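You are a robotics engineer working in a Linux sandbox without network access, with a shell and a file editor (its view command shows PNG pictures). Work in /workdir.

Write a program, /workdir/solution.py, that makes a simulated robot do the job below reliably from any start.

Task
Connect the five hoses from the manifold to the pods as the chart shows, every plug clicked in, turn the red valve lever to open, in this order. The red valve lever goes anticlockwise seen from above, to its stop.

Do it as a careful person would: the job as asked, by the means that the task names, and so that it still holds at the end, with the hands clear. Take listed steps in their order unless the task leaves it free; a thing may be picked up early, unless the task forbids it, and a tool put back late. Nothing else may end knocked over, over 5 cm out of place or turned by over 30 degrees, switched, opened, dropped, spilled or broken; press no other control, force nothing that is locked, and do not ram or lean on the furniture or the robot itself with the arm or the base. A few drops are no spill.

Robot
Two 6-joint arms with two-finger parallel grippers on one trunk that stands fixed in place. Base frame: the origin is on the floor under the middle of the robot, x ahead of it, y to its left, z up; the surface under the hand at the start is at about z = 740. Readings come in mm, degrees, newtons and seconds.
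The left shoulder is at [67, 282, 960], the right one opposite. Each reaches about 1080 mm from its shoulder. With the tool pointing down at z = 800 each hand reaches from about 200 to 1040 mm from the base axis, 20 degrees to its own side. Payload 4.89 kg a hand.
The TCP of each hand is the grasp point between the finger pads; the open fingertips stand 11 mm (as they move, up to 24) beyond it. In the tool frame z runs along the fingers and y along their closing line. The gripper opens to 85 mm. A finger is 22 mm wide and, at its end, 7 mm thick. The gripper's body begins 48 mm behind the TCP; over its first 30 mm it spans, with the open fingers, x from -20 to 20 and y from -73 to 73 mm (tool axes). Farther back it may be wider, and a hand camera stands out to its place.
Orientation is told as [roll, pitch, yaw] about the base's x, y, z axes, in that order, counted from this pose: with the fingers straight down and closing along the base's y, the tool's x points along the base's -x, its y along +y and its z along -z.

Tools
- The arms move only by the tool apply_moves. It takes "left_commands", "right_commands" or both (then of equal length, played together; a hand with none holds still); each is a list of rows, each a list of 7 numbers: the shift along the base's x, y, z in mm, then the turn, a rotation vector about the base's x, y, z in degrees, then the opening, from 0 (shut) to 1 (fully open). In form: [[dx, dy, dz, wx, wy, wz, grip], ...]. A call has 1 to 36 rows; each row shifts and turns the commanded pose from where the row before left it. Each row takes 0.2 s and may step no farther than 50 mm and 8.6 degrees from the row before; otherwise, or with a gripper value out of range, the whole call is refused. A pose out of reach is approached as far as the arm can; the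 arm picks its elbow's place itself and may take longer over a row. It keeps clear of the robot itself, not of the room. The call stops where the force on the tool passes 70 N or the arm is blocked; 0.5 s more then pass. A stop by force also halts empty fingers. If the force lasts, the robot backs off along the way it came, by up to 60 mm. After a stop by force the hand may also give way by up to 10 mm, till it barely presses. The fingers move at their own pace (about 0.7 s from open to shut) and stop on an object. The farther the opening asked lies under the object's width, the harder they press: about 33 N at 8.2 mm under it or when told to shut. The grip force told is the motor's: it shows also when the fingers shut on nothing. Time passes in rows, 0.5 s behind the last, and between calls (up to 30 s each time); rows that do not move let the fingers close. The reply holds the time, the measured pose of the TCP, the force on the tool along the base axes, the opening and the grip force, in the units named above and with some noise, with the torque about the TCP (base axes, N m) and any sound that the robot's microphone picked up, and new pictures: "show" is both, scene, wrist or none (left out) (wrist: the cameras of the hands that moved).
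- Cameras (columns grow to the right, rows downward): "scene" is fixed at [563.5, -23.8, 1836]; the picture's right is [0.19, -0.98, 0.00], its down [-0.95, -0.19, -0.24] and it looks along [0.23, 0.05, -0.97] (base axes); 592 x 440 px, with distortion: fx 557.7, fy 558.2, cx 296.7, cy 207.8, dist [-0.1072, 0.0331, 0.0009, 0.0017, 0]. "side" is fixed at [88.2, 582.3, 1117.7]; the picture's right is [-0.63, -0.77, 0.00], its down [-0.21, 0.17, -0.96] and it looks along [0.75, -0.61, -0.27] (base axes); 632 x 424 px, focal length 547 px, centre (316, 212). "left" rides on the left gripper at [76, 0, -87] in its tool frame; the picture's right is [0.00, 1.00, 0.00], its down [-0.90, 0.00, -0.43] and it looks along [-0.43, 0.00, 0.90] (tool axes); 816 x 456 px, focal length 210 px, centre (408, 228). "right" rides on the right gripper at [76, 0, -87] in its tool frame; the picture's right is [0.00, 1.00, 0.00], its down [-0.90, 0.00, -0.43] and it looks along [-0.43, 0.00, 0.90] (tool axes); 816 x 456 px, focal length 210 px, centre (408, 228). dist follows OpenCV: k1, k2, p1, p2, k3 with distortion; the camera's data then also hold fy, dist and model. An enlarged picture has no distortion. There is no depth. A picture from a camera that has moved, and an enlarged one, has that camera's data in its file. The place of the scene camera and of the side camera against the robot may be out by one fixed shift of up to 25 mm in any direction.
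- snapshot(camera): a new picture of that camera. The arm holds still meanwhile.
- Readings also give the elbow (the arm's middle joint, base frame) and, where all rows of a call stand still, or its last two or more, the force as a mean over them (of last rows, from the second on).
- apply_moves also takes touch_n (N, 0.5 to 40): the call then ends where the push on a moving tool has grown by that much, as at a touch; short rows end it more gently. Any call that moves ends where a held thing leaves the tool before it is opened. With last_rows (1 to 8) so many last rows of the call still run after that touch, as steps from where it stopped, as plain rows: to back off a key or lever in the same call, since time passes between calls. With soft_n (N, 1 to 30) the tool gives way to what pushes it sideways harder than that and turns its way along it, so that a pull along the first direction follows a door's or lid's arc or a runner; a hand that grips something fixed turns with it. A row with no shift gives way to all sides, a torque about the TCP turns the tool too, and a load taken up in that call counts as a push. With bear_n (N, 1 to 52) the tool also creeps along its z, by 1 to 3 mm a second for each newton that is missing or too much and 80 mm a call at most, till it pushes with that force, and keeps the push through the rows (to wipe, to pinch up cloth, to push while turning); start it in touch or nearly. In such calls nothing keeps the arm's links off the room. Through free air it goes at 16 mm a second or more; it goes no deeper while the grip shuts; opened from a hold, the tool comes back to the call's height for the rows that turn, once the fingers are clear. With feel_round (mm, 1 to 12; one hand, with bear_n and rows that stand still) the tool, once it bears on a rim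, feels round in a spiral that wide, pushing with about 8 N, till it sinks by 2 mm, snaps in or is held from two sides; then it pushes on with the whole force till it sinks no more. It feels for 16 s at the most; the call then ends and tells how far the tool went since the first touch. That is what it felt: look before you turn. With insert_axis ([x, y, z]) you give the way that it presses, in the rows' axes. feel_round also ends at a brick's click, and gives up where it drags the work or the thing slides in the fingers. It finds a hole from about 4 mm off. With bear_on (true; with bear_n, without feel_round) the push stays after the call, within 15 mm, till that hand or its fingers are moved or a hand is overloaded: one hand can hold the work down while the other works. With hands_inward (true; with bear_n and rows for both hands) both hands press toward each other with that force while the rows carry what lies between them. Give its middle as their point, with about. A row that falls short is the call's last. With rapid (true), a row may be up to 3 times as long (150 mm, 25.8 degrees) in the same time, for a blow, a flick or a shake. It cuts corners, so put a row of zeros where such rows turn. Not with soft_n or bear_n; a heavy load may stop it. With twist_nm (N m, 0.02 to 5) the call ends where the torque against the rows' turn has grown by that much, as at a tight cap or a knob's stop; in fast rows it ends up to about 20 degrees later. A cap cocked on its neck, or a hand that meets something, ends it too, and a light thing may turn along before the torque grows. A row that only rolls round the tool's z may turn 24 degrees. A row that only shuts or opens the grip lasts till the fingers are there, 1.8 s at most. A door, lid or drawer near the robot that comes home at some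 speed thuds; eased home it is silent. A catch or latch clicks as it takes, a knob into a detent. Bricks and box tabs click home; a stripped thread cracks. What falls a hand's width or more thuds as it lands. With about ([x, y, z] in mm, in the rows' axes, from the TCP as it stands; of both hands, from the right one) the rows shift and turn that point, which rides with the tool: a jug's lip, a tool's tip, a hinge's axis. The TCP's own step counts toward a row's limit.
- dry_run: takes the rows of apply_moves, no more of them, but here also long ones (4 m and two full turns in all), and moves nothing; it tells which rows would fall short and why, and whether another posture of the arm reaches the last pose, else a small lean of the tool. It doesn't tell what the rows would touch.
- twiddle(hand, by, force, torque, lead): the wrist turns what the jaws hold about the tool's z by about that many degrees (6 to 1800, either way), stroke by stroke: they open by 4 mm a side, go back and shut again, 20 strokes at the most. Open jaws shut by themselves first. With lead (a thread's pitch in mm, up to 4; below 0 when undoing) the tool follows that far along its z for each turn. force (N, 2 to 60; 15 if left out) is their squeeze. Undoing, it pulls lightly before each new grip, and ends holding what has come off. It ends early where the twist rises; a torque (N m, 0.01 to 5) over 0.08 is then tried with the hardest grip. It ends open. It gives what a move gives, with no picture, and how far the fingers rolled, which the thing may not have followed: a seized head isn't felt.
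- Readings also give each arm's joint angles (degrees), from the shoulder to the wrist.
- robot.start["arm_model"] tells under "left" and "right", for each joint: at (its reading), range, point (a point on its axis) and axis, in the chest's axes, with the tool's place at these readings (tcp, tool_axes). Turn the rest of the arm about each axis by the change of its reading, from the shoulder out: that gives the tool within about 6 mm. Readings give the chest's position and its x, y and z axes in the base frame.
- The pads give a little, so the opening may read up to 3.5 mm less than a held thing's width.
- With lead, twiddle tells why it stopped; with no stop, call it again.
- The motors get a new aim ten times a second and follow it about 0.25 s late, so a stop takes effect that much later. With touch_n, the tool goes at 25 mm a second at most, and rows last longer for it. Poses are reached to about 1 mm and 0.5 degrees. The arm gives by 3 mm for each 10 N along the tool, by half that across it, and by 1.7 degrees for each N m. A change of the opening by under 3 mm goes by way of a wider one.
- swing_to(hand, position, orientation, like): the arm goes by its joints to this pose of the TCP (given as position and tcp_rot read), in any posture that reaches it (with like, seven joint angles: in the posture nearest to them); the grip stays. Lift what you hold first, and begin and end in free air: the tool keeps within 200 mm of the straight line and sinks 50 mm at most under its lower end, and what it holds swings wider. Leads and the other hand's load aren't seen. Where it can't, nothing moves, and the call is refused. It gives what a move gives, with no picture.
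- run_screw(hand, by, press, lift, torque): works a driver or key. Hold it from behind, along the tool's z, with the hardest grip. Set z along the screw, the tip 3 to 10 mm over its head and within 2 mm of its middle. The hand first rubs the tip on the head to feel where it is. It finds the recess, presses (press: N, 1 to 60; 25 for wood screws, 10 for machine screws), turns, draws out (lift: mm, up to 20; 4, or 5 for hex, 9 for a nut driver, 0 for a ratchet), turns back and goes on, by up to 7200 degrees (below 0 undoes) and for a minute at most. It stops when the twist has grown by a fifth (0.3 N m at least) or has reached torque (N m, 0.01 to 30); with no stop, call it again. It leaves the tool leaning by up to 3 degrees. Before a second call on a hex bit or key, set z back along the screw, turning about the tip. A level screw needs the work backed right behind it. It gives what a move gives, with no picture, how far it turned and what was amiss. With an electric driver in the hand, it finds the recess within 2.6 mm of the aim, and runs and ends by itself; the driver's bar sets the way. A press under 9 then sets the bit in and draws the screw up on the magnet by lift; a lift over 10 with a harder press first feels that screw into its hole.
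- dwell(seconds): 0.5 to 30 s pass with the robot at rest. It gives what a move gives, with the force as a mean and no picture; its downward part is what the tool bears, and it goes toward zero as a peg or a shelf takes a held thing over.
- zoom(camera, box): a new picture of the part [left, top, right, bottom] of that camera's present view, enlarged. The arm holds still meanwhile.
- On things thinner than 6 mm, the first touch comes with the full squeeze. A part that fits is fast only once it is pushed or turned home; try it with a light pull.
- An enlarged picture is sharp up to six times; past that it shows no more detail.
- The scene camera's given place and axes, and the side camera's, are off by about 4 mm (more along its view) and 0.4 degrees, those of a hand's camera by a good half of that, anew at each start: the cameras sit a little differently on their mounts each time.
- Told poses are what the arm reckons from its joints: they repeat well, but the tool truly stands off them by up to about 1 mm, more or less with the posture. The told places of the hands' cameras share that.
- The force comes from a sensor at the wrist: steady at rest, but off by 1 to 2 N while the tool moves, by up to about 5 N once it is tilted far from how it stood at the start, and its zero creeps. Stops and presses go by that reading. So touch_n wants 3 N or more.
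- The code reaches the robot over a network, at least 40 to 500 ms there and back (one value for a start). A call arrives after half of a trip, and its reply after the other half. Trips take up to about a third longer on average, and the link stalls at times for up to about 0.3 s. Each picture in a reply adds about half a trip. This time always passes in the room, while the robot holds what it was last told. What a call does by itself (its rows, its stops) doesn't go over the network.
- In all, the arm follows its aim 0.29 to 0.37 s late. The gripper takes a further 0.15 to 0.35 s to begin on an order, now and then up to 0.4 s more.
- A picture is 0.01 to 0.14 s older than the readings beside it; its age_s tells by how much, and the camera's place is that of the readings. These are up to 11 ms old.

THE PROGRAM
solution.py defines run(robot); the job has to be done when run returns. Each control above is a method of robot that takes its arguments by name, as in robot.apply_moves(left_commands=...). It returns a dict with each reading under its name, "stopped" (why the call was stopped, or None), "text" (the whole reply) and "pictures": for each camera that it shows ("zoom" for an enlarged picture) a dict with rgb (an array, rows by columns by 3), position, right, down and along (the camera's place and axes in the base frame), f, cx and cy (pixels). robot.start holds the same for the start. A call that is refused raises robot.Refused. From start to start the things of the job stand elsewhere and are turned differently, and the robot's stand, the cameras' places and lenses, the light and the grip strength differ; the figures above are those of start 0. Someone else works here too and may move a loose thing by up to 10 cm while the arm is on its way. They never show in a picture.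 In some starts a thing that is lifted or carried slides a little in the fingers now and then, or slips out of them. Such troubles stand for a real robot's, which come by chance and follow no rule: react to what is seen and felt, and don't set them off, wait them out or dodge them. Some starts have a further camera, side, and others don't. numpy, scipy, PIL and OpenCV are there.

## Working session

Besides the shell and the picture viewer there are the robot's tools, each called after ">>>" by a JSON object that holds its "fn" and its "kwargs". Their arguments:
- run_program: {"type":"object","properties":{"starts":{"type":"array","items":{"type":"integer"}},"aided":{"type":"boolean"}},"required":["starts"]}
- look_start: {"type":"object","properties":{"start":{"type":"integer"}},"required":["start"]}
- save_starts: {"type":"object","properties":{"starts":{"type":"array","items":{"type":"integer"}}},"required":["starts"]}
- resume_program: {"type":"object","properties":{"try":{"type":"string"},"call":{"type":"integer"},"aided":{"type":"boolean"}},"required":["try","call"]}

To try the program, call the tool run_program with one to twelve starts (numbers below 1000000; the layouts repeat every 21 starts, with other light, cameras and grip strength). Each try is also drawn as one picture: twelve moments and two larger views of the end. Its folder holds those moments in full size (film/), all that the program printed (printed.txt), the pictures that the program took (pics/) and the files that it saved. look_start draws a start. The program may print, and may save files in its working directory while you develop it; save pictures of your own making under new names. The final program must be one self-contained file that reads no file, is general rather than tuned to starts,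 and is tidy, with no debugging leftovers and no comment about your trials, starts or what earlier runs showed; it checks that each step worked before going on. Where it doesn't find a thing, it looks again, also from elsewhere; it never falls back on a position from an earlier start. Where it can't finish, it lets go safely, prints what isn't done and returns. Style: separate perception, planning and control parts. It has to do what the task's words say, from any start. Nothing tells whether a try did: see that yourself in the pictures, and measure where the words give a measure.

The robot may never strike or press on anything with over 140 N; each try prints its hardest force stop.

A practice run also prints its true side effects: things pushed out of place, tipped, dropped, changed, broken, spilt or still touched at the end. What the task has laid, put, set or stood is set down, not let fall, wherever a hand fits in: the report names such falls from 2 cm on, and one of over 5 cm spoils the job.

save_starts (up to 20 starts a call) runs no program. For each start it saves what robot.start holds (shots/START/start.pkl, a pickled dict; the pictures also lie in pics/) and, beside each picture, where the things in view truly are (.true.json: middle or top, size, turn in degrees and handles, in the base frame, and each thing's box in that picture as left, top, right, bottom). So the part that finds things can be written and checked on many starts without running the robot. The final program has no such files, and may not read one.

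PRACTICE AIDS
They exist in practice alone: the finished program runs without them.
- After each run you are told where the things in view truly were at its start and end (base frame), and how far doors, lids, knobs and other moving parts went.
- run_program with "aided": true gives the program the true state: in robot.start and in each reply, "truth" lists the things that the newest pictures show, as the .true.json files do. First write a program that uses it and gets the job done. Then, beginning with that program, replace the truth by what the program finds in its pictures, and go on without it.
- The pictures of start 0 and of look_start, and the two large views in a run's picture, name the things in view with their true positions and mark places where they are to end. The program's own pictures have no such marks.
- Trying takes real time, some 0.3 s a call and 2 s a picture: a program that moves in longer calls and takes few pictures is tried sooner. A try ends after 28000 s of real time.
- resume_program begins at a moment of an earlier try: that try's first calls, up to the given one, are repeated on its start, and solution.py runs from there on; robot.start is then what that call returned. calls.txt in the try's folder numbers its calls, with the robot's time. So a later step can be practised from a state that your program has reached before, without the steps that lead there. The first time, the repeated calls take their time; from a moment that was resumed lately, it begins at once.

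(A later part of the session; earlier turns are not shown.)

```bash
cd /workdir && cat src/p1_geometry.py src/p4_scene.py src/dbg.py
```

```text
import itertools
from dataclasses import dataclass, field

import cv2
import numpy as np
from scipy import ndimage
from scipy.optimize import least_squares, linear_sum_assignment
from scipy.spatial import cKDTree
from scipy.spatial.transform import Rotation

# ======================================================================================
# Geometry (mm and degrees, base frame unless said otherwise)
# ======================================================================================

X, Y, Z = np.eye(3)
HANDS = ("left", "right")
SIDE = {"left": 1, "right": -1}
OTHER = {"left": "right", "right": "left"}
TOOL_DOWN = np.diag([-1.0, 1.0, -1.0])
TABLE_Z = 740.0
FULL_OPENING, FINGERTIP, PAD_HALF_WIDTH = 85.0, 24.0, 11.0


class Trouble(Exception):
    """A step did not work."""


class NoWay(Trouble):
    """A pose cannot be reached; nothing has moved."""


def unit(v):
    v = np.asarray(v, float)
    return v / np.maximum(np.linalg.norm(v, axis=-1, keepdims=True), 1e-9)


def length(v):
    return np.linalg.norm(v, axis=-1)


def flat(v):
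    return np.asarray(v, float) * [1, 1, 0]


def turn(axis, angle):
    return Rotation.from_rotvec(unit(axis) * angle, degrees=True).as_matrix()


def turn_vector(matrix):
    return Rotation.from_matrix(matrix).as_rotvec(degrees=True)


def heading(azimuth):
    a = np.radians(azimuth)
    return np.stack([np.cos(a), np.sin(a), np.zeros_like(a)], -1)


def azimuth_of(v):
    return float(np.degrees(np.arctan2(v[1], v[0])))


def wrap(angle):
    return (angle + 180) % 360 - 180


def angle_between(a, b):
    return float(np.degrees(np.arccos(np.clip(unit(a) @ unit(b), -1, 1))))


def aligning(a, b):
    """The least rotation that takes direction a to direction b."""
    axis = np.cross(a, b)
    if length(axis) < 1e-6:
        axis = np.cross(a, X if abs(a[0]) < 0.9 else Y)
    return turn(axis, angle_between(a, b))


class Pose:
    """A place p and axes R (columns)."""

    def __init__(self, p=(0, 0, 0), R=None):
        self.p = np.array(p, float)
        self.R = np.eye(3) if R is None else np.array(R, float)

    def __matmul__(self, other):
        return Pose(self(other.p), self.R @ other.R)

    def __call__(self, points):
        return np.asarray(points, float) @ self.R.T + self.p

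    def inverse(self):
        return Pose(-self.R.T @ self.p, self.R.T)

    def shifted(self, shift):
        return Pose(self.p + shift, self.R)

    def nudged(self, step):
        """Moved by a shift and a rotation vector in its own axes."""
        return self @ Pose(step[:3], Rotation.from_rotvec(step[3:], degrees=True).as_matrix())


# ======================================================================================
# Perception: the manifold, the pods, the chart, the lever and the loose hoses
# ======================================================================================

POD_TO_SOCKET, POD_HEIGHT, LEVER_HEIGHT = 41.0, 40.0, 48.0
MANIFOLD_HALF_WIDTH, MANIFOLD_HEIGHT = 17.0, 30.0
CHART_LEAN, CHART_HEIGHT, CHART_MARGIN = 29.0, 300.0, 25.0
TUBE_OPENINGS = (24.0, 17.0, 13.0)


def facing_robot(middle, along):
    """A level frame with y along the given line, to the left, and x away from the robot."""
    left = unit(flat(along)) * np.sign(np.cross(middle, along)[2])
    return Pose(middle, np.stack([np.cross(left, Z), left, Z], 1))


def find_manifold(view):
    """The frame of the long blue block, or None."""
    plan = Plan(Pose([800, 0, TABLE_Z + MANIFOLD_HEIGHT]), 350, 600, 2.0)
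    bars = [plan.oblong(blob) for blob in blobs(plan.closed(plan.opened(plan.mask(view, "blue"), 8), 16), 800)]
    bars = [bar for bar in bars if 220 < bar[2] < 300 and 25 < bar[3] < 90]
    if not bars:
        return None
    middle, along, _, width = min(bars, key=lambda bar: bar[0][0])
    return facing_robot(middle, along) @ Pose([width / 2 - MANIFOLD_HALF_WIDTH, 0, -MANIFOLD_HEIGHT])


def highest_peaks(plan, scores, count, apart):
    scores, peaks = scores.copy(), []
    for _ in range(count):
        peaks.append((plan.best(scores), scores.max()))
        scores[length(plan.points - peaks[-1][0]) < apart] = -1
    return peaks


def pod_likeness(view, plan):
    """For each cell of the plan: how much the dark, rounded square of a pod's lid seems to lie round it."""
    grey = np.log(plan.draw(view, view.rgb).mean(-1) + 20)
    out = length(np.maximum(np.abs(np.moveaxis(np.indices((49, 49)), 0, -1) - 24.0) * plan.step - 13, 0))
    scores = []
    for radius in np.arange(4.5, 7.6, 0.5):
        seal, beside = ramp(np.abs(out - radius), 1.7, 0.7), ramp(np.abs(np.abs(out - radius) - 2.9), 1.1, 0.1)
        scores.append(cv2.filter2D(grey, -1, (beside / beside.sum() - seal / seal.sum()).astype(np.float32)))
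    return np.max(scores, 0) * (plan.depth(view.shows(plan.points, 2)) > 30)


def find_sockets(view, manifold):
    """The five ports, the five pods' sockets and the pods' middles, each from left to right; or None."""
    tops = Plan(manifold @ Pose([-170, 0, POD_HEIGHT]), 120, 240, 1.0)
    pods = highest_peaks(tops, pod_likeness(view, tops), 5, 45)
    plan = Plan(manifold @ Pose([-110, 0, COLLAR_HEIGHT]), 150, 220, 0.6)
    likeness, local = collar_likeness(view, plan), manifold.inverse()(plan.points)
    ports = highest_peaks(plan, likeness * (np.abs(local[..., 0]) < 12) * (np.abs(local[..., 1]) < 125), 5, 35)
    inlets = [highest_peaks(plan, likeness * (length(flat(plan.points - pod - manifold.R[:, 0] * POD_TO_SOCKET)) < 10),
                            1, 0)[0] for pod, _ in pods]
    debug("find_sockets", pods=[s for _, s in pods], ports=[s for _, s in ports], inlets=[s for _, s in inlets])
    if min(score for _, score in pods) < 0.2 or min(score for _, score in ports + inlets) < 0.12:
        return None
    return [np.array(sorted((place for place, _ in group), key=lambda place: -place @ manifold.R[:, 1]))
            for group in (ports, inlets, pods)]


def glyph(mask):
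    """The largest mark in a mask, brought to a standard size."""
    marks = blobs(mask)
    if not marks:
        return np.zeros(256)
    box = marks[0][ndimage.find_objects(marks[0].astype(int))[0]]
    small = cv2.GaussianBlur(cv2.resize(box.astype(np.float32), (16, 16), interpolation=cv2.INTER_AREA), (0, 0), 0.7)
    return unit(small.ravel() - small.mean())


def read_labels(view, manifold, ports, pods):
    """The numerals on the manifold's front and the letters on the pods, as glyphs."""
    def marks(pose, half, sign):
        grey = sign * Plan(pose, half, 14, 0.5).draw(view, view.rgb)[..., 0]
        return glyph(grey > np.percentile(grey, [4, 96]).mean())

    drop = [-MANIFOLD_HALF_WIDTH, 0, MANIFOLD_HEIGHT / 2 - COLLAR_HEIGHT]
    front, top = manifold.R @ turn(Y, -90) @ turn(Z, 180), manifold.R @ turn(Z, 180)
    return ([marks(Pose(port + manifold.R @ drop, front), 12, 1) for port in ports],
            [marks(Pose(pod, top), 14, -1) for pod in pods])


def match_labels(on_chart, on_things):
    """For each label of the chart, the thing that bears it; a near tie goes to the same order."""
    likeness = np.array(on_chart) @ np.array(on_things).T
    debug("match_labels", diagonal=np.diag(likeness), rest=(likeness - np.eye(5)).max())
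    return linear_sum_assignment(-likeness - 0.3 * np.eye(len(likeness)))[1]


def chart_plan(foot, width):
    sheet = foot @ Pose(R=turn(Y, CHART_LEAN - 90)) @ Pose([CHART_HEIGHT / 2, 0, 0], turn(Z, 180))
    return Plan(sheet, CHART_HEIGHT / 2 - 8, width / 2 - 8, 1.0)


def chart_bars(plan, view):
    """The blue bar that stands for the manifold on the chart."""
    return blobs(plan.opened(plan.closed(plan.mask(view, "blue"), 12), 14), 8000)


def find_chart(view, manifold):
    """The level frame at the middle of the chart's foot and the chart's width, or None."""
    plan = Plan(manifold @ Pose([140, 0, 0]), 155, 480, 1.5)
    grey = plan.draw(view, view.smooth).min(-1)
    sheets = blobs(plan.opened(plan.closed(plan.opened(grey > 0.65 * np.percentile(grey, 95), 5), 12), 12), 8000)
    if not sheets:
        return None
    columns = np.flatnonzero(sheets[0].any(0))
    edge = plan.place(np.c_[sheets[0].argmax(0)[columns], columns])
    lines = [np.abs(np.cross(unit(b - a), edge - a)[:, 2]) < 3 for a, b in zip(edge[::8], edge[80::8])]
    edge = edge[max(lines, key=np.sum)] if lines else edge[:1]
    if length(edge[-1] - edge[0]) < 200:
        return None
    foot = facing_robot(edge.mean(0), np.linalg.svd(edge - edge.mean(0), full_matrices=False)[2][0])
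    plan = chart_plan(foot, 700)
    bars = chart_bars(plan, view)
    if not bars:
        return None
    middle, _, width, _ = plan.oblong(bars[0])
    return foot @ Pose(foot.inverse()(middle) * Y), width + 2 * CHART_MARGIN


def read_chart(view, foot, width):
    """The chart's lines as {colour: (numeral, letter)} with the glyphs of both rows, or None."""
    plan = chart_plan(foot, width)
    blue, bars = plan.mask(view, "blue"), chart_bars(plan, view)
    if not bars:
        return None
    rows, columns = np.indices(plan.shape)
    below = (rows > rows[bars[0]].mean()) & ~plan.grown(bars[0], 3)
    ends, lowest = {}, []
    for colour in COLOURS[:4]:
        line = plan.opened(plan.mask(view, colour) & below, 1.5)
        if line.sum() < 200:
            return None
        lowest.append(rows[line].max())
        ends[colour] = [columns[line & near].mean() for near in (rows < rows[line].min() + 8, rows > lowest[-1] - 8)]
    grey = plan.draw(view, view.smooth).max(-1)
    band = np.abs(rows - np.median(lowest) - 25) < 21
    ink = plan.opened(band & (grey < np.percentile(grey[band], [2, 40]).mean()), 1.0)
    labels = [sorted(blobs(mask, 60)[:5], key=lambda blob: columns[blob].mean())
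              for mask in (~blue & (plan.depth(bars[0]) > 2), ink)]
    if min(map(len, labels)) < 5:
        return None
    lines = {colour: tuple(int(np.argmin([abs(columns[blob].mean() - end) for blob in row]))
                           for row, end in zip(labels, both)) for colour, both in ends.items()}
    unused = [set(range(5)) - set(taken) for taken in zip(*lines.values())]
    if max(map(len, unused)) > 1:
        return None
    lines["white"] = tuple(rest.pop() for rest in unused)
    return lines, *([glyph(blob) for blob in row] for row in labels)


def find_lever(view, manifold):
    """The middle and the direction of the lever's red grip, or None."""
    plan = Plan(manifold @ Pose([0, 0, LEVER_HEIGHT]), 110, 290, 0.7)
    grips = [plan.oblong(blob) for blob in blobs(plan.opened(plan.closed(plan.mask(view, "red"), 1), 8), 1200)]
    grips = [grip for grip in grips if 42 < grip[2] < 75 and grip[3] < 32]
    return grips[0][:2] if grips else None


@dataclass
class LyingHose:
    """A loose hose as seen from above."""
    points: np.ndarray      # along the middle of the tube
    tangents: np.ndarray
    spare: dict             # for each opening, the room left round fingers that straddle each point
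    bend: np.ndarray        # the middle of the bend
    ends: np.ndarray        # halfway between the plugs

    def legs(self):
        return unit(flat(self.ends - self.bend))


class TableMap:
    """A view redrawn on the table, with a mask for each hose's colour."""

    def __init__(self, view, middle, solids, half=(300, 360)):
        self.eye = view.pose.p
        self.plan = plan = Plan(Pose([*middle[:2], TABLE_Z + HOSE_RADIUS]), *half, 0.75)
        self.seen = view.shows_past_fingers(plan.points)
        self.masks = {colour: plan.mask(view, colour) & self.seen & ~self.hidden_by(solids, colour) for colour in COLOURS}
        self.nuts = plan.opened(plan.mask(view, "brass"), 4.5)
        grey, window = plan.draw(view, view.smooth).min(-1), np.ones((int(34 / plan.step),) * 2, np.uint8)
        self.masks["white"] &= (grey > 105) & (cv2.morphologyEx(grey, cv2.MORPH_TOPHAT, window) > 55)

    def on_table(self, points):
        """Where points appear on the map."""
        rays = points - self.eye
        return self.eye + rays * (self.plan.pose.p[2] - self.eye[2]) / np.minimum(rays[..., 2:], -20)

    def hidden_by(self, solids, colour):
        hidden = np.zeros(self.plan.shape, np.uint8)
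        for box in solids:
            if colour in box.colours:
                cells = self.plan.cell(self.on_table(box.corners()))
                cv2.fillConvexPoly(hidden, cv2.convexHull(np.round(cells[:, ::-1]).astype(np.int32)), 1)
        return hidden > 0

    def read(self, image, points):
        return self.plan.read(image, self.on_table(points))

    def hose(self, colour):
        """The mask of the hose of that colour, or None."""
        plan = self.plan
        pieces = [piece for piece in blobs(plan.closed(self.masks[colour], 1), 150) if plan.oblong(piece)[2] > 26]
        if not pieces:
            return None
        own = np.any(pieces, 0)
        own &= blobs(plan.grown(own, 18))[0]
        return own if own.sum() * plan.step ** 2 > 500 else None


def trace_tube(plan, own):
    """Points and tangents along the middle of a hose's tube, and the middles of its plugs."""
    depth = cv2.GaussianBlur(plan.depth(own), (0, 0), 1.0)
    ridge = own & (depth > 1.6) & (depth > cv2.dilate(depth, np.ones((3, 3))) - 0.25)
    radius = np.clip(np.median(depth[ridge]), HOSE_RADIUS, 2 * HOSE_RADIUS) if ridge.any() else HOSE_RADIUS
    plugs = [plan.points[blob].mean(0) for blob in blobs(depth > 1.8 * radius, 25)[:2]]
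    points, area = plan.points[ridge & ~plan.grown(depth > 1.6 * radius, 9)], plan.points[own]
    points = points[np.unique(np.round(points / 2), axis=0, return_index=True)[1]]
    kept, tangents = [], []
    for point, near in zip(points, cKDTree(area).query_ball_point(points, 3 * radius)):
        spread, axes = np.linalg.eigh(np.cov(area[near].T))
        if spread[2] > 3 * spread[1]:
            kept.append(point + axes[:, 1] * ((area[near].mean(0) - point) @ axes[:, 1]))
            tangents.append(axes[:, 2])
    return np.array(kept), np.array(tangents), plugs


def raise_tube(points, eye, colour, others):
    """Moves a tube's points up their lines of sight to where the other maps show the tube too."""
    heights = np.arange(0, 200, 2.0)
    raised = points[:, None] + (eye - points)[:, None] * (heights / (eye[2] - points[0, 2]))[:, None]
    agreement = sum(table.read(cv2.GaussianBlur(table.masks[colour].astype(np.float32), (0, 0), 2.5).clip(0, 0.85), raised)
                    for table in others)
    near = np.exp(-0.5 * (length(points[:, None] - points) / 8) ** 2)
    agreement = near @ agreement / near.sum(1, keepdims=True) - heights / 1000 + 0.1 * (heights == 0)
    return raised[np.arange(len(points)), agreement.argmax(1)], agreement.max(1) / len(others)


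def find_hose(tables, colour):
    """The hose of that colour, from a map made from above and others made from the side; or None."""
    top, own = tables[0], tables[0].hose(colour)
    if own is None:
        return None
    plan = top.plan
    points, tangents, plugs = trace_tube(plan, own)
    if len(points) < 30:
        return None
    area = plan.points[own]
    ends = np.mean(plugs or area, 0)
    bend = area[length(area - ends) > length(area - ends).max() - 7].mean(0)
    others = plan.opened((np.any(list(top.masks.values()), 0) | plan.grown(top.nuts, 3)) & ~plan.grown(own, 1.5), 1.0)
    frames, free, free_of_others = np.stack([tangents, np.cross(Z, tangents)], 1), plan.depth(~(others | own)), plan.depth(~others)

    def least(image, across):
        spots = np.array(list(itertools.product(np.linspace(-PAD_HALF_WIDTH, PAD_HALF_WIDTH, 7), across)))
        return plan.read(image, points[:, None] + spots @ frames).min(1)

    spare = {opening: np.minimum(least(free, np.outer((-1, 1), opening / 2 + np.array([0, 3.5, 7])).ravel()) + 1,
                                 least(free_of_others, np.linspace(-1, 1, 11) * (opening / 2 + 7)))
             for opening in TUBE_OPENINGS}
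    raised, agreement = raise_tube(points, top.eye, colour, tables[1:])
    bend, ends = (place + (raised - points)[length(points - place).argmin()] for place in (bend, ends))
    sure = agreement > 0.5
    debug("find_hose", points=len(points), sure=sure.sum(), plugs=len(plugs), z=np.percentile(raised[:, 2], [10, 50, 90, 100]))
    if sure.sum() < 15:
        return None
    return LyingHose(raised[sure], tangents[sure], {opening: room[sure] for opening, room in spare.items()}, bend, ends)


def still_lies(view, colour, hose, place):
    """Whether the view shows the hose where it was seen before, near that place."""
    table = TableMap(view, place, [], (200, 200))
    points = hose.points[view.shows_past_fingers(hose.points) & (length(hose.points - place) < 80)]
    shown = table.plan.grown(table.plan.mask(view, colour) if place[2] > TABLE_Z + 30 else table.masks[colour], 1.0)
    return len(points) > 3 and table.read(shown, points).mean() > 0.7

# ---- development wrapper ----
import pickle as _pk, time as _tm, traceback as _tb
def fmt(v):
    if isinstance(v,Pose): return '%s^%s'%(np.round(v.p,1),np.round(v.R[:,2],2))
    if isinstance(v,(float,np.floating)): return '%.2f'%v
    if isinstance(v,np.ndarray): return str(np.round(v,2))
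    if isinstance(v,(list,tuple)): return '['+', '.join(fmt(x) for x in v)+']'
    if isinstance(v,dict): return '{'+', '.join(f'{k}:{fmt(x)}' for k,x in v.items())+'}'
    return str(v)
np.set_printoptions(suppress=True,linewidth=200)
def _log(s):
    with open('log.txt','a') as f: f.write(s+'\n')
def debug(tag,**kw): _log('  # %s %s'%(tag,' '.join(f'{k}={fmt(v)}' for k,v in kw.items())))
_N=[0]
def freeze(o):
    if type(o).__name__ in ('Pose','Box','Room','Arm','Site','Link','End','Rig','Job','View','HoseJob'): return ('@',type(o).__name__,{k:freeze(v) for k,v in vars(o).items() if k not in ('robot','rgb','smooth','_maps')})
    if isinstance(o,dict): return {k:freeze(v) for k,v in o.items() if k not in ('pictures','text','truth')}
    if isinstance(o,(list,tuple)): return [freeze(v) for v in o]
    return o
def thaw(o):
    if isinstance(o,tuple):
        x=object.__new__(globals()[o[1]]); vars(x).update(thaw(o[2])); return x
    if isinstance(o,dict): return {k:thaw(v) for k,v in o.items()}
    if isinstance(o,list): return [thaw(v) for v in o]
    return o
def stash(name,*obj): _pk.dump(freeze(obj),open('s%03d_%s.pkl'%(_N[0],name),'wb')); _log('  == '+name)
class _Proxy:
    def __init__(s,r): s._r=r; s.start=r.start; s.Refused=r.Refused
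    def __getattr__(s,name):
        def call(**kw):
            rep=getattr(s._r,name)(**kw); _N[0]+=1
            if name in('zoom','snapshot'):
                p=dict(list(rep['pictures'].values())[0]); p['rgb']=cv2.imencode('.png',p['rgb'])[1]
                _pk.dump(dict(pic=p,cam=kw['camera'],truth=rep.get('truth')),open('v%03d.pkl'%_N[0],'wb'))
                _log('%d %s %s'%(_N[0],name,kw))
            else:
                hs=[h for h in HANDS if h+'_commands' in kw] or HANDS
                extra=[l for l in rep['text'].splitlines() if not l.startswith(('left_','right_','chest','time','truth','left joints','right joints'))]
                _log('%d t%.1f %s %s %s %s'%(_N[0],rep['time'],name[:5],{k:(len(v) if 'comm' in k else v) for k,v in kw.items()},' | '.join('%s %s %s F%s w%s/%s'%(h[0].upper(),rep[h+'_position'],rep[h+'_tcp_rot'],rep[h+'_contact_force'],rep[h+'_width'],rep[h+'_grasp_force']) for h in hs),' ; '.join(extra)[:260]))
            return rep
        return call
_run=run
def run(robot):
    t=_tm.time()
    try: _run(_Proxy(robot))
    except Exception as e: _log(_tb.format_exc()); print('CRASH',[f.name for f in _tb.extract_tb(e.__traceback__)][2:],repr(e))
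    finally: print('real %.0f s cpu %.0f s'%(_tm.time()-t,_tm.process_time()))
```

```bash
cd /workdir && cat src/p2_vision.py src/p3_parts.py
```

```text
# ======================================================================================
# Perception: pictures, colours and outline fitting
# ======================================================================================

COLOURS = ("red", "yellow", "green", "blue", "white")
# name: middle hue, half width of the hue, least saturation
HUES = {"red": (1, 14, 0.45), "yellow": (44, 14, 0.55), "green": (130, 35, 0.33),
        "blue": (218, 24, 0.42), "brass": (40, 17, 0.52)}


def ramp(value, low, high):
    return np.clip((value - low) / (high - low), 0, 1)


def colour_map(rgb, name):
    """How well each pixel fits the named colour, from 0 to 1."""
    hue, sat, val = cv2.split(cv2.cvtColor(np.asarray(rgb, np.float32), cv2.COLOR_RGB2HSV))
    if name == "white":
        return ramp(sat, 0.32, 0.22) * ramp(val, 55, 85)
    middle, half, least = HUES[name]
    return (ramp(np.abs(wrap(hue - middle)), half + 4, half - 2)
            * ramp(sat, least - 0.06, least + 0.06) * ramp(val, 16, 32))


class View:
    """An undistorted picture and the pose of its camera (right, down, along)."""

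    def __init__(self, picture, correction=None):
        self.rgb = np.asarray(picture["rgb"], np.float32)
        u, _, vt = np.linalg.svd(np.stack([picture[k] for k in ("right", "down", "along")], 1))
        self.told = Pose(picture["position"], u @ vt)
        self.pose = self.told @ (correction or Pose())
        self.f = float(picture["f"])
        self.centre = np.array([picture["cx"], picture["cy"]], float) - 0.5
        self.size = np.array(self.rgb.shape[1::-1])
        self.smooth = cv2.GaussianBlur(self.rgb, (0, 0), 0.8)
        self._maps = {}

    def project(self, points):
        local = (np.asarray(points, float) - self.pose.p) @ self.pose.R
        return self.centre + self.f * local[..., :2] / np.maximum(local[..., 2:], 1.0)

    def ray(self, pixel):
        return unit(self.pose.R @ np.append((np.asarray(pixel) - self.centre) / self.f, 1.0))

    def scale(self, point):
        """Pixels to the millimetre at that point."""
        return self.f / max((point - self.pose.p) @ self.pose.R[:, 2], 1.0)

    def shows(self, points, margin=0):
        pixels = self.project(points)
        return np.all((pixels >= margin) & (pixels <= self.size - 1 - margin), -1)

    def shows_past_fingers(self, points):
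        return self.shows(points) & (self.project(points)[..., 1] < self.centre[1] + 0.1 * self.f)

    def colour(self, name):
        if name not in self._maps:
            self._maps[name] = colour_map(self.smooth, name)
        return self._maps[name]


def sample(image, pixels, border=cv2.BORDER_CONSTANT):
    """The image's values at any array of pixel places."""
    places = np.asarray(pixels, np.float32).reshape(-1, 2)
    count, width = len(places), 256
    places = np.pad(places, ((0, -count % width), (0, 0))).reshape(-1, width, 2)
    values = cv2.remap(image, places, None, cv2.INTER_LINEAR, borderMode=border)
    return values.reshape(-1, *image.shape[2:])[:count].reshape(np.shape(pixels)[:-1] + image.shape[2:])


class Plan:
    """A flat grid (rows along its x, columns along its y) onto which views are redrawn square-on."""

    def __init__(self, pose, half_x, half_y, step):
        self.step, self.pose = step, pose @ Pose([-half_x, -half_y, 0])
        self.shape = int(2 * half_x / step) + 1, int(2 * half_y / step) + 1
        self.points = self.place(np.moveaxis(np.indices(self.shape), 0, -1))

    def place(self, cells):
        return self.pose(np.asarray(cells, float) @ np.eye(3)[:2] * self.step)

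    def cell(self, points):
        return self.pose.inverse()(points)[..., :2] / self.step

    def draw(self, view, image):
        return sample(image, view.project(self.points))

    def mask(self, view, colour):
        return self.draw(view, view.colour(colour)) > 0.5

    def read(self, image, points):
        return sample(image.astype(np.float32), self.cell(points)[..., ::-1], cv2.BORDER_REPLICATE)

    def best(self, scores):
        return self.points[np.unravel_index(scores.argmax(), scores.shape)]

    def depth(self, mask):
        """How far each cell lies inside the mask, in mm."""
        return cv2.distanceTransform(mask.astype(np.uint8), cv2.DIST_L2, cv2.DIST_MASK_PRECISE) * self.step

    def grown(self, mask, by):
        return self.depth(~mask) <= by

    def opened(self, mask, radius):
        return self.grown(self.depth(mask) > radius, radius)

    def closed(self, mask, radius):
        return self.depth(self.grown(mask, radius)) > radius

    def oblong(self, mask):
        """Middle, long direction, length and width of the least rectangle round a mask."""
        corners = self.place(cv2.boxPoints(cv2.minAreaRect(np.argwhere(mask).astype(np.float32))))
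        short, long = sorted(np.diff(corners[:3], axis=0), key=length)
        return corners.mean(0), unit(long), length(long), length(short)


def blobs(mask, least=1):
    """The connected parts of a mask, the largest first."""
    labels, _ = ndimage.label(mask, np.ones((3, 3)))
    sizes = np.bincount(labels.ravel())[1:]
    return [labels == i + 1 for i in np.argsort(-sizes)[:40] if sizes[i] >= least]


def rim(radius, height, azimuths):
    """Points and tangents on a circle round the z axis."""
    return radius * heading(azimuths) + height * Z, heading(azimuths + 90)


def segment(a, b, count):
    """Points and tangents on a straight edge."""
    share = (np.arange(count)[:, None] + 0.5) / count
    return a + (b - a) * share, np.tile(unit(b - a), (count, 1))


def flanks(eye, low, high, count):
    """Both sides of the outline of a cone round z, between two (radius, height) pairs."""
    half = np.degrees(np.arccos(min(low[0] / max(length(eye[:2]), 1e-6), 1)))
    outs = [heading(azimuth_of(eye) + sign * half) for sign in (-1, 1)]
    return [segment(low[0] * out + low[1] * Z, high[0] * out + high[1] * Z, count) for out in outs]


def edge_profiles(view, pose, outline, reach):
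    """Where the picture has edges across each point of a model's outline.

    Returns the edges' offsets and strengths, and how the points follow a nudge of the pose (all in mm).
    """
    points, tangents = (np.concatenate(part) for part in zip(*outline(pose.inverse()(view.pose.p))))
    pixels = view.project(pose(points))
    along = unit(view.project(pose(points + 0.2 * tangents)) - pixels)
    across = along[:, ::-1] * [1, -1]
    scale = view.scale(pose.p)
    span = int(reach * scale) + 4
    steps = np.arange(-span, span + 1.0)
    spread = np.linspace(-1, 1, 5) * max(1.0, 0.4 * scale)
    strip = (pixels[:, None, None] + across[:, None, None] * steps[:, None, None]
             + along[:, None, None] * spread[:, None])
    profile = sample(view.smooth, strip, cv2.BORDER_REPLICATE).mean(2)
    slope = length(profile[:, 2:] - profile[:, :-2]) / 2
    before, here, after = slope[:, :-2], slope[:, 1:-1], slope[:, 2:]
    peak = (here > before) & (here >= after)
    offsets = (steps[2:-2] + peak * 0.5 * (after - before) / np.maximum(2 * here - before - after, 1e-6)) / scale
    strengths = peak * here ** 2 / (here ** 2 + 5.0 ** 2) * view.shows(pose(points), 3)[:, None]
    follows = np.stack([np.sum((view.project(pose.nudged(0.05 * e)(points)) - pixels) * across, 1)
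                        for e in np.eye(6)], 1) / (0.05 * scale)
    return offsets, strengths, follows


def fit_outline(views, pose, outline, doubt, widths=(1.2, 0.7, 0.4, 0.2, 0.12)):
    """Moves a model until its outline lies on the pictures' edges.

    doubt tells how far each of the pose's six figures may be out. Returns the pose and the share
    of the outline that found an edge.
    """
    start, stiffness = pose, np.diag(1 / np.square(np.asarray(doubt, float)))
    for width in widths:
        found = [(*edge_profiles(view, pose, outline, 3 * width), max(width, 0.7 / view.scale(pose.p)))
                 for view in views]
        gone = start.inverse() @ pose
        gone, step = np.append(gone.p, turn_vector(gone.R)), np.zeros(6)
        for _ in range(8):
            matrix, vector, support = stiffness.copy(), -stiffness @ gone, []
            for offsets, strengths, follows, sigma in found:
                weights = strengths * np.exp(-0.5 * ((offsets - (follows @ step)[:, None]) / sigma) ** 2)
                total = weights.sum(1) + 1e-9
                trust = total / (total + 0.25) / (3 * sigma) ** 2
                matrix += follows.T @ (follows * trust[:, None])
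                vector += follows.T @ (trust * (weights * offsets).sum(1) / total)
                support.append(weights.max(1))
            step = np.linalg.solve(matrix, vector)
        pose = pose.nudged(step)
    return pose, float(np.concatenate(support).mean())


# ======================================================================================
# Perception: plugs and sockets
# ======================================================================================
# A plug's frame has its origin at the tip of the pin and z towards the hose. A socket's place is
# the middle of the top of its black collar.

PIN_LENGTH, NUT_TOP, SLEEVE_TOP = 14.5, 22.0, 43.3
SLEEVE_MIDDLE = 32.0
SLEEVE_RADIUS, HOSE_RADIUS = 7.03, 3.0
COLLAR_RADIUS, MOUTH_RADIUS, COLLAR_HEIGHT = 8.75, 5.7, 46.0
LEAST_FIT, SURE_FIT = 0.4, 0.5     # shares of an outline that find an edge


def held_plug_outline(eye):
    """The edges of a plug that finger pads on its sleeve leave in plain view."""
    front = azimuth_of(eye) + np.linspace(-65, 65, 9)
    boot = (4.92, 44.3), (3.37, 49.4)
    parts = flanks(eye, (3.92, 3), (3.92, 9), 5) + flanks(eye, *boot, 4)
    parts += [rim(2.7, -0.2, front[2:-2]), rim(SLEEVE_RADIUS, NUT_TOP, front),
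              rim(SLEEVE_RADIUS, SLEEVE_TOP, front), rim(*boot[0], front), rim(*boot[1], front)]
    corners = 8.45 * heading(np.arange(7) * 60.0)
    facing = [(eye - corners[i]) @ (corners[i] + corners[i + 1]) > 0 for i in range(6)]
    for i in range(6):
        if facing[i]:
            parts += [segment(corners[i] + z * Z, corners[i + 1] + z * Z, 5) for z in (PIN_LENGTH, NUT_TOP)]
        if facing[i] or facing[i - 1]:
            parts.append(segment(corners[i] + (PIN_LENGTH + 0.5) * Z, corners[i] + (NUT_TOP - 1.5) * Z, 5))
    return parts


def plug_outline(eye):
    return held_plug_outline(eye) + flanks(eye, (SLEEVE_RADIUS, NUT_TOP + 2), (SLEEVE_RADIUS, SLEEVE_TOP - 1), 8)


def collar_outline(eye):
    near = azimuth_of(eye)
    return [rim(COLLAR_RADIUS, 0, near + np.arange(0, 360, 10.0)),
            rim(MOUTH_RADIUS, 0.15, near + np.arange(0, 360, 15.0)),
            rim(4.4, -1.35, near + np.arange(90, 271, 15.0))]


def plug_likeness(view, colour, nuts, axes):
    """For many guesses (middle of the nut, axis): how much the picture looks like such a plug."""
    side = unit(np.cross(axes, view.pose.p - nuts))
    frame = np.stack([np.cross(side, axes), side, axes], 1)

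    def read(image, points):
        return sample(image, view.project(nuts[:, None] + np.array(points, float) @ frame))

    on_sleeve = [(f, s, z) for z in (7, 14, 22) for f, s in ((4.5, -5.3), (7, 0), (4.5, 5.3))]
    pairs = [((0, 6.2 * s, z), (0, 8 * s, z)) for z in (8, 15, 22) for s in (-1, 1)]
    pairs += [((0, 2 * s, 38), (0, 4.5 * s, 38)) for s in (-1, 1)]
    inside, outside = (read(view.smooth, points) for points in zip(*pairs))
    nut = read(view.colour("brass"), [(5.5, -5.5, 0), (8, 0, -2.3), (8, 0, 2.3), (5.5, 5.5, 0)]).mean(1)
    pin = 1 - read(view.colour("brass"), [(4, 0, -14), (8, 0, -6)]).mean(1)
    sleeve = read(view.colour(colour), on_sleeve).mean(1)
    hose = read(view.colour(colour), [(0, 0, 33), (0, 0, 41)]).mean(1)
    contrast = np.sqrt(ramp(length(inside - outside), 6, 70)).mean(1)
    return nut * sleeve * (0.3 + 0.7 * pin) * (0.5 + 0.5 * hose) * (0.1 + 0.9 * contrast)


def search_plugs(view, colour, guess, reach, ranges=(1.0,), leans=(-12, -6, 0, 6, 12), most=1):
    """Rough poses of the plugs that a view shows near the guess, the likeliest first.

    ranges are shares of the guess's distance from the camera, and leans turn it in the picture.
    """
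    eye, nut_height, upright = view.pose.p, (PIN_LENGTH + NUT_TOP) / 2, guess.R[:, 2]
    frame = aligning(Z, unit(guess(nut_height * Z) - eye))
    places = Plan(Pose(guess(nut_height * Z), frame), reach, reach, 1.5).points.reshape(-1, 3)
    size = max(1, int(4 * view.scale(guess.p)))
    places = places[sample(cv2.blur(view.colour("brass"), (size, size)), view.project(places)) > 0.55]
    if not len(places):
        return []
    rng = np.random.default_rng(0)
    places = np.vstack([eye + (rng.permutation(places)[:3000] - eye) * share for share in ranges])
    axes = np.tile([turn(frame[:, 2], lean) @ upright for lean in leans], (len(places), 1))
    nuts = np.repeat(places, len(leans), 0) + 2 * axes

    def score(nuts, axes):
        return plug_likeness(view, colour, nuts, axes) * (0.5 + 0.5 * (axes @ upright) ** 2)

    scores, found = score(nuts, axes), []
    wander = (frame * [1, 1, 4 * (len(ranges) > 1)]).T
    while scores.max() > 0.08 and len(found) < most + 2:
        nut, axis = nuts[scores.argmax()], axes[scores.argmax()]
        for point in (nut, nut + 15 * axis):
            scores[length(view.project(nuts) - view.project(point)) < 11 * view.scale(nut)] = 0
        for spread in (2.0, 1.5, 1.0, 0.7):
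            tried = nut + rng.normal(0, spread, (300, 3)) @ wander, unit(axis + rng.normal(0, spread / 20, (300, 3)))
            likeness = score(*tried)
            top = np.argsort(-likeness)[:20]
            nut, axis = tried[0][top].mean(0), unit(tried[1][top].mean(0))
        found.append((likeness[top].mean(), Pose(nut - axis * nut_height, aligning(Z, axis))))
    found.sort(key=lambda item: -item[0])
    debug("search_plugs", found=found[:most])
    return [pose for likeness, pose in found[:most] if likeness > 0.2]


def find_plugs(view, colour, near):
    """Rough poses of what may be plugs that hang near a place."""
    plugs = search_plugs(view, colour, Pose(near), 160, np.geomspace(0.6, 1.45, 6), range(-36, 37, 12), 4)
    return [Pose(plug(25 * Z) - 25 * Z, aligning(Z, plug.R[:, 2] + Z)) for plug in plugs]


def fit_plug(view, starts, outline):
    """The best fit of a plug's outline from any of the starts, whichever way its nut is turned."""
    doubt = (length(starts[0].p - view.pose.p) / 40,) * 3 + (10, 10, 15)
    fits = [fit_outline([view], start @ Pose(R=turn(Z, roll)), outline, doubt, (1.2, 0.7, 0.35))
            for start in starts for roll in range(0, 60, 15)]
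    fits = [fit_outline([view], pose, outline, doubt, (0.25, 0.15, 0.12))
            for pose, _ in sorted(fits, key=lambda fit: -fit[1])[:3]]
    return max(fits, key=lambda fit: fit[1])


def swung(plug, axis, angle, height):
    """The plug turned about a point of its own axis."""
    R = turn(axis, angle) @ plug.R
    return Pose(plug(height * Z) - height * R[:, 2], R)


def measure_plug(view, colour, guess):
    """A free plug's exact pose from an enlarged view, or None."""
    eye, fits = view.pose.p, []
    for share in (1, 0.92, 1.08, 0.85, 0.78, 1.17, 0.72, 0.66):
        trial = guess.shifted((share - 1) * (guess(18 * Z) - eye))
        rough, = search_plugs(view, colour, trial, 24) or [trial]
        sideways = unit(np.cross(rough.p - eye, rough.R[:, 2]))
        axis = unit(guess.R[:, 2] - sideways * (guess.R[:, 2] @ sideways))
        start = Pose(rough(25 * Z) - 25 * axis, aligning(Z, axis))
        fits.append(fit_plug(view, [swung(start, sideways, lean, 25) for lean in (0, -12, 12, -24, 24)], plug_outline))
        debug("measure_plug", support=fits[-1][1], pose=fits[-1][0], guess=trial)
        if fits[-1][1] > SURE_FIT:
            break
    plug, support = max(fits, key=lambda fit: fit[1])
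    return plug if support > LEAST_FIT else None


def middle_of_swing(plugs):
    tip, top = np.mean([plug([0 * Z, Z]) for plug in plugs], 0)
    return Pose(tip, aligning(Z, top - tip))


def measure_held_plug(view, tool, hold):
    """A held plug's exact pose in the tool frame, from a guess at it; or None."""
    for shifts in ([(0, 0, 0)], itertools.product((-8, -4, 0, 4, 8), (-7, -3.5, 0, 3.5), (-12, 0, 12))):
        starts = [tool @ swung(hold, Y, lean, SLEEVE_MIDDLE).shifted(x * X + s * hold.R[:, 2]) for x, s, lean in shifts]
        plug, support = fit_plug(view, starts, held_plug_outline)
        debug("measure_held", support=support, hold=tool.inverse() @ plug)
        if support > SURE_FIT:
            break
    return tool.inverse() @ plug if support > LEAST_FIT else None


def collar_likeness(view, plan):
    """For each cell of the plan: how much a dark ring of the collar's size seems to lie round it."""
    image = cv2.GaussianBlur(plan.draw(view, view.rgb), (0, 0), 0.25 / plan.step)
    slopes = [s / plan.step for s in np.gradient(image, axis=(0, 1))]
    brightest, seen = image.max(-1), view.shows(plan.points)
    dark = (ramp(brightest, 190, 100) * ramp(brightest - image.min(-1), 45, 20) * seen).astype(np.float32)
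    ring, outer, inner = np.zeros((3, *dark.shape))
    ways = heading(np.arange(0, 360, 15.0))[:, :2]
    for way in ways:
        def at(field_, radius):
            return ndimage.shift(field_, np.round(-way * radius / plan.step), order=0)

        edge = length(slopes[0] * way[0] + slopes[1] * way[1])
        skew = length(slopes[0] * way[1] - slopes[1] * way[0])
        edge = edge ** 2 / (edge ** 2 + 6 * skew ** 2 + 100)
        ring += at(dark, (COLLAR_RADIUS + MOUTH_RADIUS) / 2) / len(ways)
        outer += at(edge, COLLAR_RADIUS) / len(ways)
        inner += at(edge, MOUTH_RADIUS - 0.5) / len(ways)
    return ring ** 3 * (0.7 * outer + 0.3 * inner)


def sight_collar(view, guess, reach, depth_doubt=0.01):
    """Where one view shows the collar that should be near the guess, or None."""
    if not view.shows(guess, 10 * view.scale(guess)):
        return None
    plan = Plan(Pose(guess), reach + 10, reach + 10, 0.4)
    likeness = collar_likeness(view, plan) * (length(plan.points - guess) <= reach)
    if likeness.max() < 0.25:
        return None
    start = Pose(plan.points[np.unravel_index(likeness.argmax(), likeness.shape)])
    pose, support = fit_outline([view], start, collar_outline, (2, 2, depth_doubt, 0.01, 0.01, 0.01), (0.4, 0.25, 0.15))
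    return pose.p if support > 0.25 else None


def adjust_bundle(sightings, sockets, firmness):
    """Fits a hand camera's mounting error and the sockets' places to sightings (view, index, pixel)."""
    def misses(x):
        correction, places = Pose().nudged(x[:6]), sockets + x[6:].reshape(-1, 3)
        out = []
        for view, index, pixel in sightings:
            local = (view.told @ correction).inverse()(places[index])
            out.append((local[:2] - (pixel - view.centre) / view.f * local[2]) / 0.3)
        return np.concatenate([*out, x[:3] / 3.0, x[3:6] / 0.3, x[6:] * firmness])

    fit = least_squares(misses, np.zeros(6 + sockets.size), loss="soft_l1")
    spread = 0.3 * float(np.median(np.abs(fit.fun[:2 * len(sightings)])))
    return Pose().nudged(fit.x[:6]), sockets + fit.x[6:].reshape(-1, 3), spread
```

```bash
cd /workdir && cat src/p5_arm.py; cat ed.py dev.py lg.sh res.py x_pick.py
```

```text
# ======================================================================================
# Planning: the arms, what is in their way, and routes
# ======================================================================================


class Arm:
    """One arm's kinematics, and its shape as a set of spheres."""

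    def __init__(self, hand, model, chest):
        points, axes = np.array(model["point"]), np.array(model["axis"])
        self.side = SIDE[hand]
        self.base = points[0] + chest
        self.upper = length(np.cross(points[3] - points[1], axes[1]))
        self.fore = length(np.cross(points[4] - points[3], axes[1]))
        self.offset = abs((points[5] - points[0]) @ axes[1])
        self.link = abs((points[6] - points[5]) @ axes[5])
        self.tool = abs((model["tcp"] - points[5]) @ axes[6])
        self.limits = np.delete(np.array(model["range"]), 2, 0)
        self.limits[2, 0], self.limits[4] = 12, (10, 170)

    def posture(self, pose):
        """The joint angles and the places of the joints for a pose of the tool, or None."""
        wrist = pose(-self.tool * Z)
        reach = wrist - self.base
        if length(reach[:2]) < 2 * self.offset:
            return None
        swing = azimuth_of(reach) + self.side * np.degrees(np.arcsin(self.offset / length(reach[:2])))
        out, across = heading(swing), heading(swing + 90)
        pointing = pose.R[:, 2]
        pitch = np.arctan2(-pointing @ out, -pointing[2])
        link = out * np.cos(pitch) - Z * np.sin(pitch)
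        far, high = (reach - self.link * link) @ out, reach[2] - self.link * link[2]
        cosine = (far ** 2 + high ** 2 - self.upper ** 2 - self.fore ** 2) / (2 * self.upper * self.fore)
        if abs(cosine) > 1:
            return None
        bend = np.arccos(cosine)
        lift = np.arctan2(far, high) - np.arctan2(self.fore * np.sin(bend), self.upper + self.fore * cosine)
        roll = -self.side * np.arctan2(np.cross(-link, pose.R[:, 0]) @ pointing, -link @ pose.R[:, 0])
        angles = np.append(-self.side * swing, np.degrees(
            [lift, bend, lift + bend - pitch, np.arccos(np.clip(-self.side * pointing @ across, -1, 1)), roll]))
        if np.any(angles < self.limits[:, 0] + 4) or np.any(angles > self.limits[:, 1] - 4):
            return None
        inward = -self.side * self.offset * across
        elbow = self.base + self.upper * (out * np.sin(lift) + Z * np.cos(lift))
        knee = wrist - self.link * link
        return angles, np.array([self.base + inward, elbow + inward, elbow, knee - inward, knee, wrist])

    def strain(self, pose):
        """Near 0 for an easy pose, 1 and more near the arm's limits, infinite beyond them."""
        posture = self.posture(pose)
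        if posture is None:
            return np.inf
        room = np.minimum(posture[0] - self.limits[:, 0], self.limits[:, 1] - posture[0])
        return float(np.sum(np.exp(-(room - 4) / 12)))

    def spheres(self, pose, opening):
        """Rows of x, y, z and radius; None where the pose is out of reach."""
        posture = self.posture(pose)
        if posture is None:
            return None
        joints, hand, counts = posture[1], hand_spheres(opening), (5, 1, 6, 1, 1)
        links = np.concatenate([segment(a, b, count)[0] for a, b, count in zip(joints, joints[1:], counts)])
        return np.vstack([np.c_[pose(hand[:, :3]), hand[:, 3]], np.c_[joints, (68, 103, 68, 68, 68, 68)],
                          np.c_[links, np.repeat((82, 56, 56, 56, 56), counts)]])


def hand_spheres(opening):
    """The gripper and its camera in the tool frame: rows of x, y, z and radius."""
    half = opening / 2
    finger = [(x, half + 4, z, 5.5) for x in (-6, 6) for z in (18, 9, 0, -9)]
    finger += [(0, half + 13, -20, 13), (0, half / 2 + 30, -36, 18), (0, half / 4 + 44, -58, 18), (0, 18, -64, 21)]
    body = [(0, 0, z, 40) for z in (-110, -140, -170, -200)] + [(82, 0, -99, 22), (55, 0, -115, 12)]
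    return np.array(finger + [(x, -y, z, r) for x, y, z, r in finger] + body, float)


def gap(a, b):
    """The least distance between two sets of spheres."""
    return float(np.min(length(a[:, None, :3] - b[:, :3]) - a[:, None, 3] - b[:, 3]))


@dataclass
class Box:
    pose: Pose
    low: tuple
    high: tuple
    colours: tuple = ()     # the hoses' colours that the thing itself shows

    def distance(self, points):
        local = self.pose.inverse()(points)
        beyond = np.maximum(np.array(self.low) - local, local - np.array(self.high))
        return length(np.maximum(beyond, 0)) + np.minimum(beyond.max(-1), 0)

    def corners(self):
        return self.pose(list(itertools.product(*zip(self.low, self.high))))


@dataclass
class Room:
    """The arms and what they have to keep off: solid things, connected hoses and a hanging one."""
    arms: dict
    solids: list = field(default_factory=list)
    arches: list = field(default_factory=list)
    hanging: list = field(default_factory=list)

    def clearance(self, poses, openings, moving=None):
        """The least gap between the arms, and between the moving arms and anything solid."""
        shapes = {hand: self.arms[hand].spheres(pose, openings[hand]) for hand, pose in poses.items()}
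        moving = moving or list(poses)
        if any(shapes[hand] is None for hand in moving):
            return -np.inf
        known = [shape for shape in shapes.values() if shape is not None]
        gaps = [gap(*known) - 8] if len(known) == 2 else []
        for shape in (shapes[hand] for hand in moving):
            gaps.append(np.min(shape[:, 2] - shape[:, 3]) - TABLE_Z)
            gaps += [np.min(box.distance(shape[:, :3]) - shape[:, 3]) for box in self.solids]
        return float(min(gaps))

    def hose_clearance(self, hand, pose, opening):
        shape = self.arms[hand].spheres(pose, opening)
        if shape is None or not self.arches + self.hanging:
            return np.inf
        return gap(shape, np.vstack(self.arches + self.hanging))


def leaning(azimuth, lean):
    """Tool axes with the wrist leaning towards the azimuth and the camera on the underside."""
    return turn(Z, azimuth - 180) @ turn(Y, -lean) @ TOOL_DOWN


def tilt_and_yaw(R):
    tilt = aligning(-Z, R[:, 2])
    return np.append(turn_vector(tilt), azimuth_of(-(tilt.T @ R)[:, 0]))


def between(a, b, share):
    """A tool pose part of the way from a to b; a long roll never passes the wrist's blind side."""
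    first, last = tilt_and_yaw(a.R), tilt_and_yaw(b.R)
    if abs(wrap(last[3] - first[3])) < 45:
        last[3] = first[3] + wrap(last[3] - first[3])
    now = first + (last - first) * share
    tilt = Rotation.from_rotvec(now[:3], degrees=True).as_matrix()
    return Pose(a.p + (b.p - a.p) * share, tilt @ turn(Z, now[3]) @ TOOL_DOWN)


def extent(a, b):
    """How far the tool goes and turns from a to b."""
    steps = [between(a, b, share).R for share in np.linspace(0, 1, 5)]
    return length(b.p - a.p), 4 * max(length(turn_vector(r @ q.T)) for q, r in zip(steps, steps[1:]))


def way_is_free(room, stops, openings, moving, margin):
    for here, there in zip(stops, stops[1:]):
        far, turned = np.max([extent(here[hand], there[hand]) for hand in moving], 0)
        for share in np.linspace(0, 1, int(max(far / 25, turned / 8)) + 2)[1:]:
            poses = {hand: between(here[hand], there[hand], share) for hand in HANDS}
            if room.clearance(poses, openings, moving) < margin[0]:
                return False
            if any(room.hose_clearance(hand, poses[hand], openings[hand]) < margin[1] for hand in moving):
                return False
    return True


def plan_route(room, now, goals, openings):
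    """Stops (a pose for each hand) that lead to the goals without touching anything."""
    end, moving = {**now, **goals}, list(goals)
    if room.clearance(end, openings, moving) < -5:
        raise NoWay("a pose is out of reach or blocked")
    margin = (min(12, max(room.clearance(now, openings, moving), -20) - 2, room.clearance(end, openings, moving) - 2),
              min(20, *(room.hose_clearance(h, at[h], openings[h]) - 3 for h in moving for at in (now, end))))

    def via(poses, height, back):
        return {hand: Pose([pose.p[0] - back, pose.p[1] + back * SIDE[hand], max(pose.p[2], height)], pose.R)
                if hand in goals else pose for hand, pose in poses.items()}

    top = max(poses[hand].p[2] for hand in moving for poses in (now, end))
    routes = [[end]]
    for height, back in itertools.product((top, TABLE_Z + 280, TABLE_Z + 380), (0, 70, 140)):
        first, last = via(now, height, back), via(end, height, back)
        routes += [[first, end], [last, end], [first, last, end]]
    for stops in routes:
        if way_is_free(room, [now] + stops, openings, moving, margin):
            return [{hand: stop[hand] for hand in moving} for stop in stops]
    raise NoWay("no free way to a pose")

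def sub(f,a,b):
    f='/workdir/src/'+[x for x in __import__('os').listdir('/workdir/src') if x.startswith(f)][0]
    s=open(f).read(); assert s.count(a)==1,(f,a,s.count(a)); open(f,'w').write(s.replace(a,b))
def between(f,a,b,new):
    """replace from the start of a up to (not including) b"""
    f='/workdir/src/'+[x for x in __import__('os').listdir('/workdir/src') if x.startswith(f)][0]
    s=open(f).read(); assert s.count(a)==1,(f,a,s.count(a)); i=s.index(a); j=len(s) if b is None else s.index(b,i+1)
    open(f,'w').write(s[:i]+new+s[j:])
import glob,pickle,sys
for f in sorted(glob.glob('/workdir/src/p*.py')): exec(compile(open(f).read(),f,'exec'))
from mont import mont
np.set_printoptions(precision=2,suppress=True,linewidth=160)
def LP(path):
    d=pickle.load(open(path,'rb')); return list(d['rep']['pictures'].values())[0],d
def LV(path): return View(LP(path)[0])
def tool(rep,h): return Pose(rep[h+'_position'],Rotation.from_euler('xyz',rep[h+'_tcp_rot'],degrees=True).as_matrix()@TOOL_DOWN)
def overlay(view,pose,outline,k=2,pad=25):
    pts=np.concatenate([a for a,b in outline(pose.inverse()(view.pose.p))]); px=view.project(pose(pts))
    lo=np.clip(px.min(0)-pad,0,view.size-20).astype(int);hi=np.clip(px.max(0)+pad,lo+10,view.size).astype(int)
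    if k>20: k=k/max(hi-lo)
    im=cv2.resize(view.rgb[lo[1]:hi[1],lo[0]:hi[0],::-1].astype(np.uint8),None,fx=k,fy=k,interpolation=cv2.INTER_CUBIC)
    for q in (px-lo+.5)*k-.5: cv2.circle(im,(int(q[0]*16),int(q[1]*16)),20,(255,0,255),-1,cv2.LINE_AA,4)
    return im
VERB=[True]
def fmt(v):
    if isinstance(v,Pose): return '%s^%s'%(np.round(v.p,1),np.round(v.R[:,2],2))
    if isinstance(v,(float,np.floating)): return '%.2f'%v
    if isinstance(v,np.ndarray): return str(np.round(v,2))
    if isinstance(v,(list,tuple)): return '['+', '.join(fmt(x) for x in v)+']'
    if isinstance(v,dict): return '{'+', '.join(f'{k}:{fmt(x)}' for k,x in v.items())+'}'
    return str(v)
def debug(tag,**kw):
    if VERB[0]: print('  #',tag,' '.join(f'{k}={fmt(v)}' for k,v in kw.items()))
def RV(run,n,corr=None):
    d=pickle.load(open(f'/workdir/runs/{run}/v%03d.pkl'%n,'rb')); p=d['pic']; p['rgb']=cv2.imdecode(p['rgb'],1)
    v=View(p,corr[d['cam']] if corr else None); v.truth=d['truth']; v.cam=d['cam']; return v
def VN(run): return sorted(int(f.split('/v')[-1][:-4]) for f in glob.glob(f'/workdir/runs/{run}/v*.pkl'))
def bgr(v,t=None,k=1):
    im=np.ascontiguousarray((v.rgb if isinstance(v,View) else v)[:,:,::-1]).clip(0,255).astype(np.uint8)
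    if k!=1: im=cv2.resize(im,None,fx=k,fy=k,interpolation=cv2.INTER_AREA)
    if t is not None: cv2.putText(im,str(t),(4,16),0,.55,(0,255,255),1)
    return im
def save(ims,cols): cv2.imwrite('/workdir/v/s.png',mont(ims,cols))
def thaw(o):
    if isinstance(o,tuple):
        x=object.__new__(globals()[o[1]]); vars(x).update(thaw(o[2])); return x
    if isinstance(o,dict): return {k:thaw(v) for k,v in o.items()}
    if isinstance(o,list): return [thaw(v) for v in o]
    return o
def ST(run,name): return thaw(pickle.load(open(sorted(glob.glob(f'/workdir/runs/{run}/s*{name}*.pkl'))[0],'rb')))
def stash(*a): pass
def P(p,e): return Pose(p,Rotation.from_euler('xyz',e,degrees=True).as_matrix()@TOOL_DOWN)
def poses_at(run,n):
    import re
    out={}
    for l in open(glob.glob(f'/workdir/runs/{run}*/log.txt')[0]):
        m=re.match(r'(\d+) t',l)
        if m and int(m.group(1))<=n:
            for h,p,e in re.findall(r' ([LR]) (\[.*?\]) (\[.*?\])',l): out['left' if h=='L' else 'right']=P(eval(p),eval(e))
    return out
NAMES=['f']*24+['body']*4+['cam']*2+['sh','elbI','elb','kneeO','knee','wrist']+['up']*5+['e']+['fore']*6+['k','w']
def worst(room,p,op=14):
    a,b=(room.arms[h].spheres(p[h],op) for h in HANDS)
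    if a is None or b is None: return 'unreach',a is None,b is None
    G=length(a[:,None,:3]-b[:,:3])-a[:,None,3]-b[:,3]; i,j=np.unravel_index(G.argmin(),G.shape); return round(G.min()),NAMES[i],NAMES[j]
#!/bin/bash
# lg.sh RUNNO FROM_PATTERN [N]  : compact log
sed -n "/$2/,\$p" /workdir/runs/$1*/log.txt | sed -e "s/ apply {'[a-z]*_commands': \([0-9]*\)/ {\1/" -e "s/, 'right_commands': [0-9]*//" -e "s/zoom {'camera': '\([a-z]\).*/zoom \1/" -e 's/, /,/g' -e 's/the force on the tool changed by as much as was asked.*/touch/' | head -${3:-400} | cut -c1-${4:-200}
# res.py RUN STASHNAME 'code'  -> builds a solution that resumes from a stash; prints the call number
import sys,glob,base64,subprocess,re
run,name,code=sys.argv[1:4]
f=sorted(glob.glob(f'/workdir/runs/{run}/s*{name}*.pkl'))[0]
body='\n'.join('    '+l for l in code.strip('\n').splitlines())
open('/workdir/xr.py','w').write(f'''
def run(robot):
    import base64,pickle
    S=thaw(pickle.loads(base64.b64decode({base64.b64encode(open(f,'rb').read())!r})))
    job=S[0]; rig=job if isinstance(job,Rig) else job.rig
    rig.robot=robot; rig.reading=robot.start
    _N[0]={int(re.search(r"/s(\\d+)_".replace("\\\\","\\"),f).group(1))}
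{body}
''')
subprocess.run(['python3','/workdir/build.py','/workdir/xr.py']); print(f)
def run(robot):
    rig = Rig(robot)
    site, links = get_to_know(rig)
    for link in working_order(links):
        job=HoseJob(rig, site, link)
        for k in range(2):
            for _ in range(3):
                try: job.lift(); break
                except Trouble as t: print(link.colour,t); debug("TROUBLE",what=str(t)); job.free_empty_hands()
            if not job.giver: break
            robot.snapshot(camera='scene')
            job.let_go(job.giver)
```

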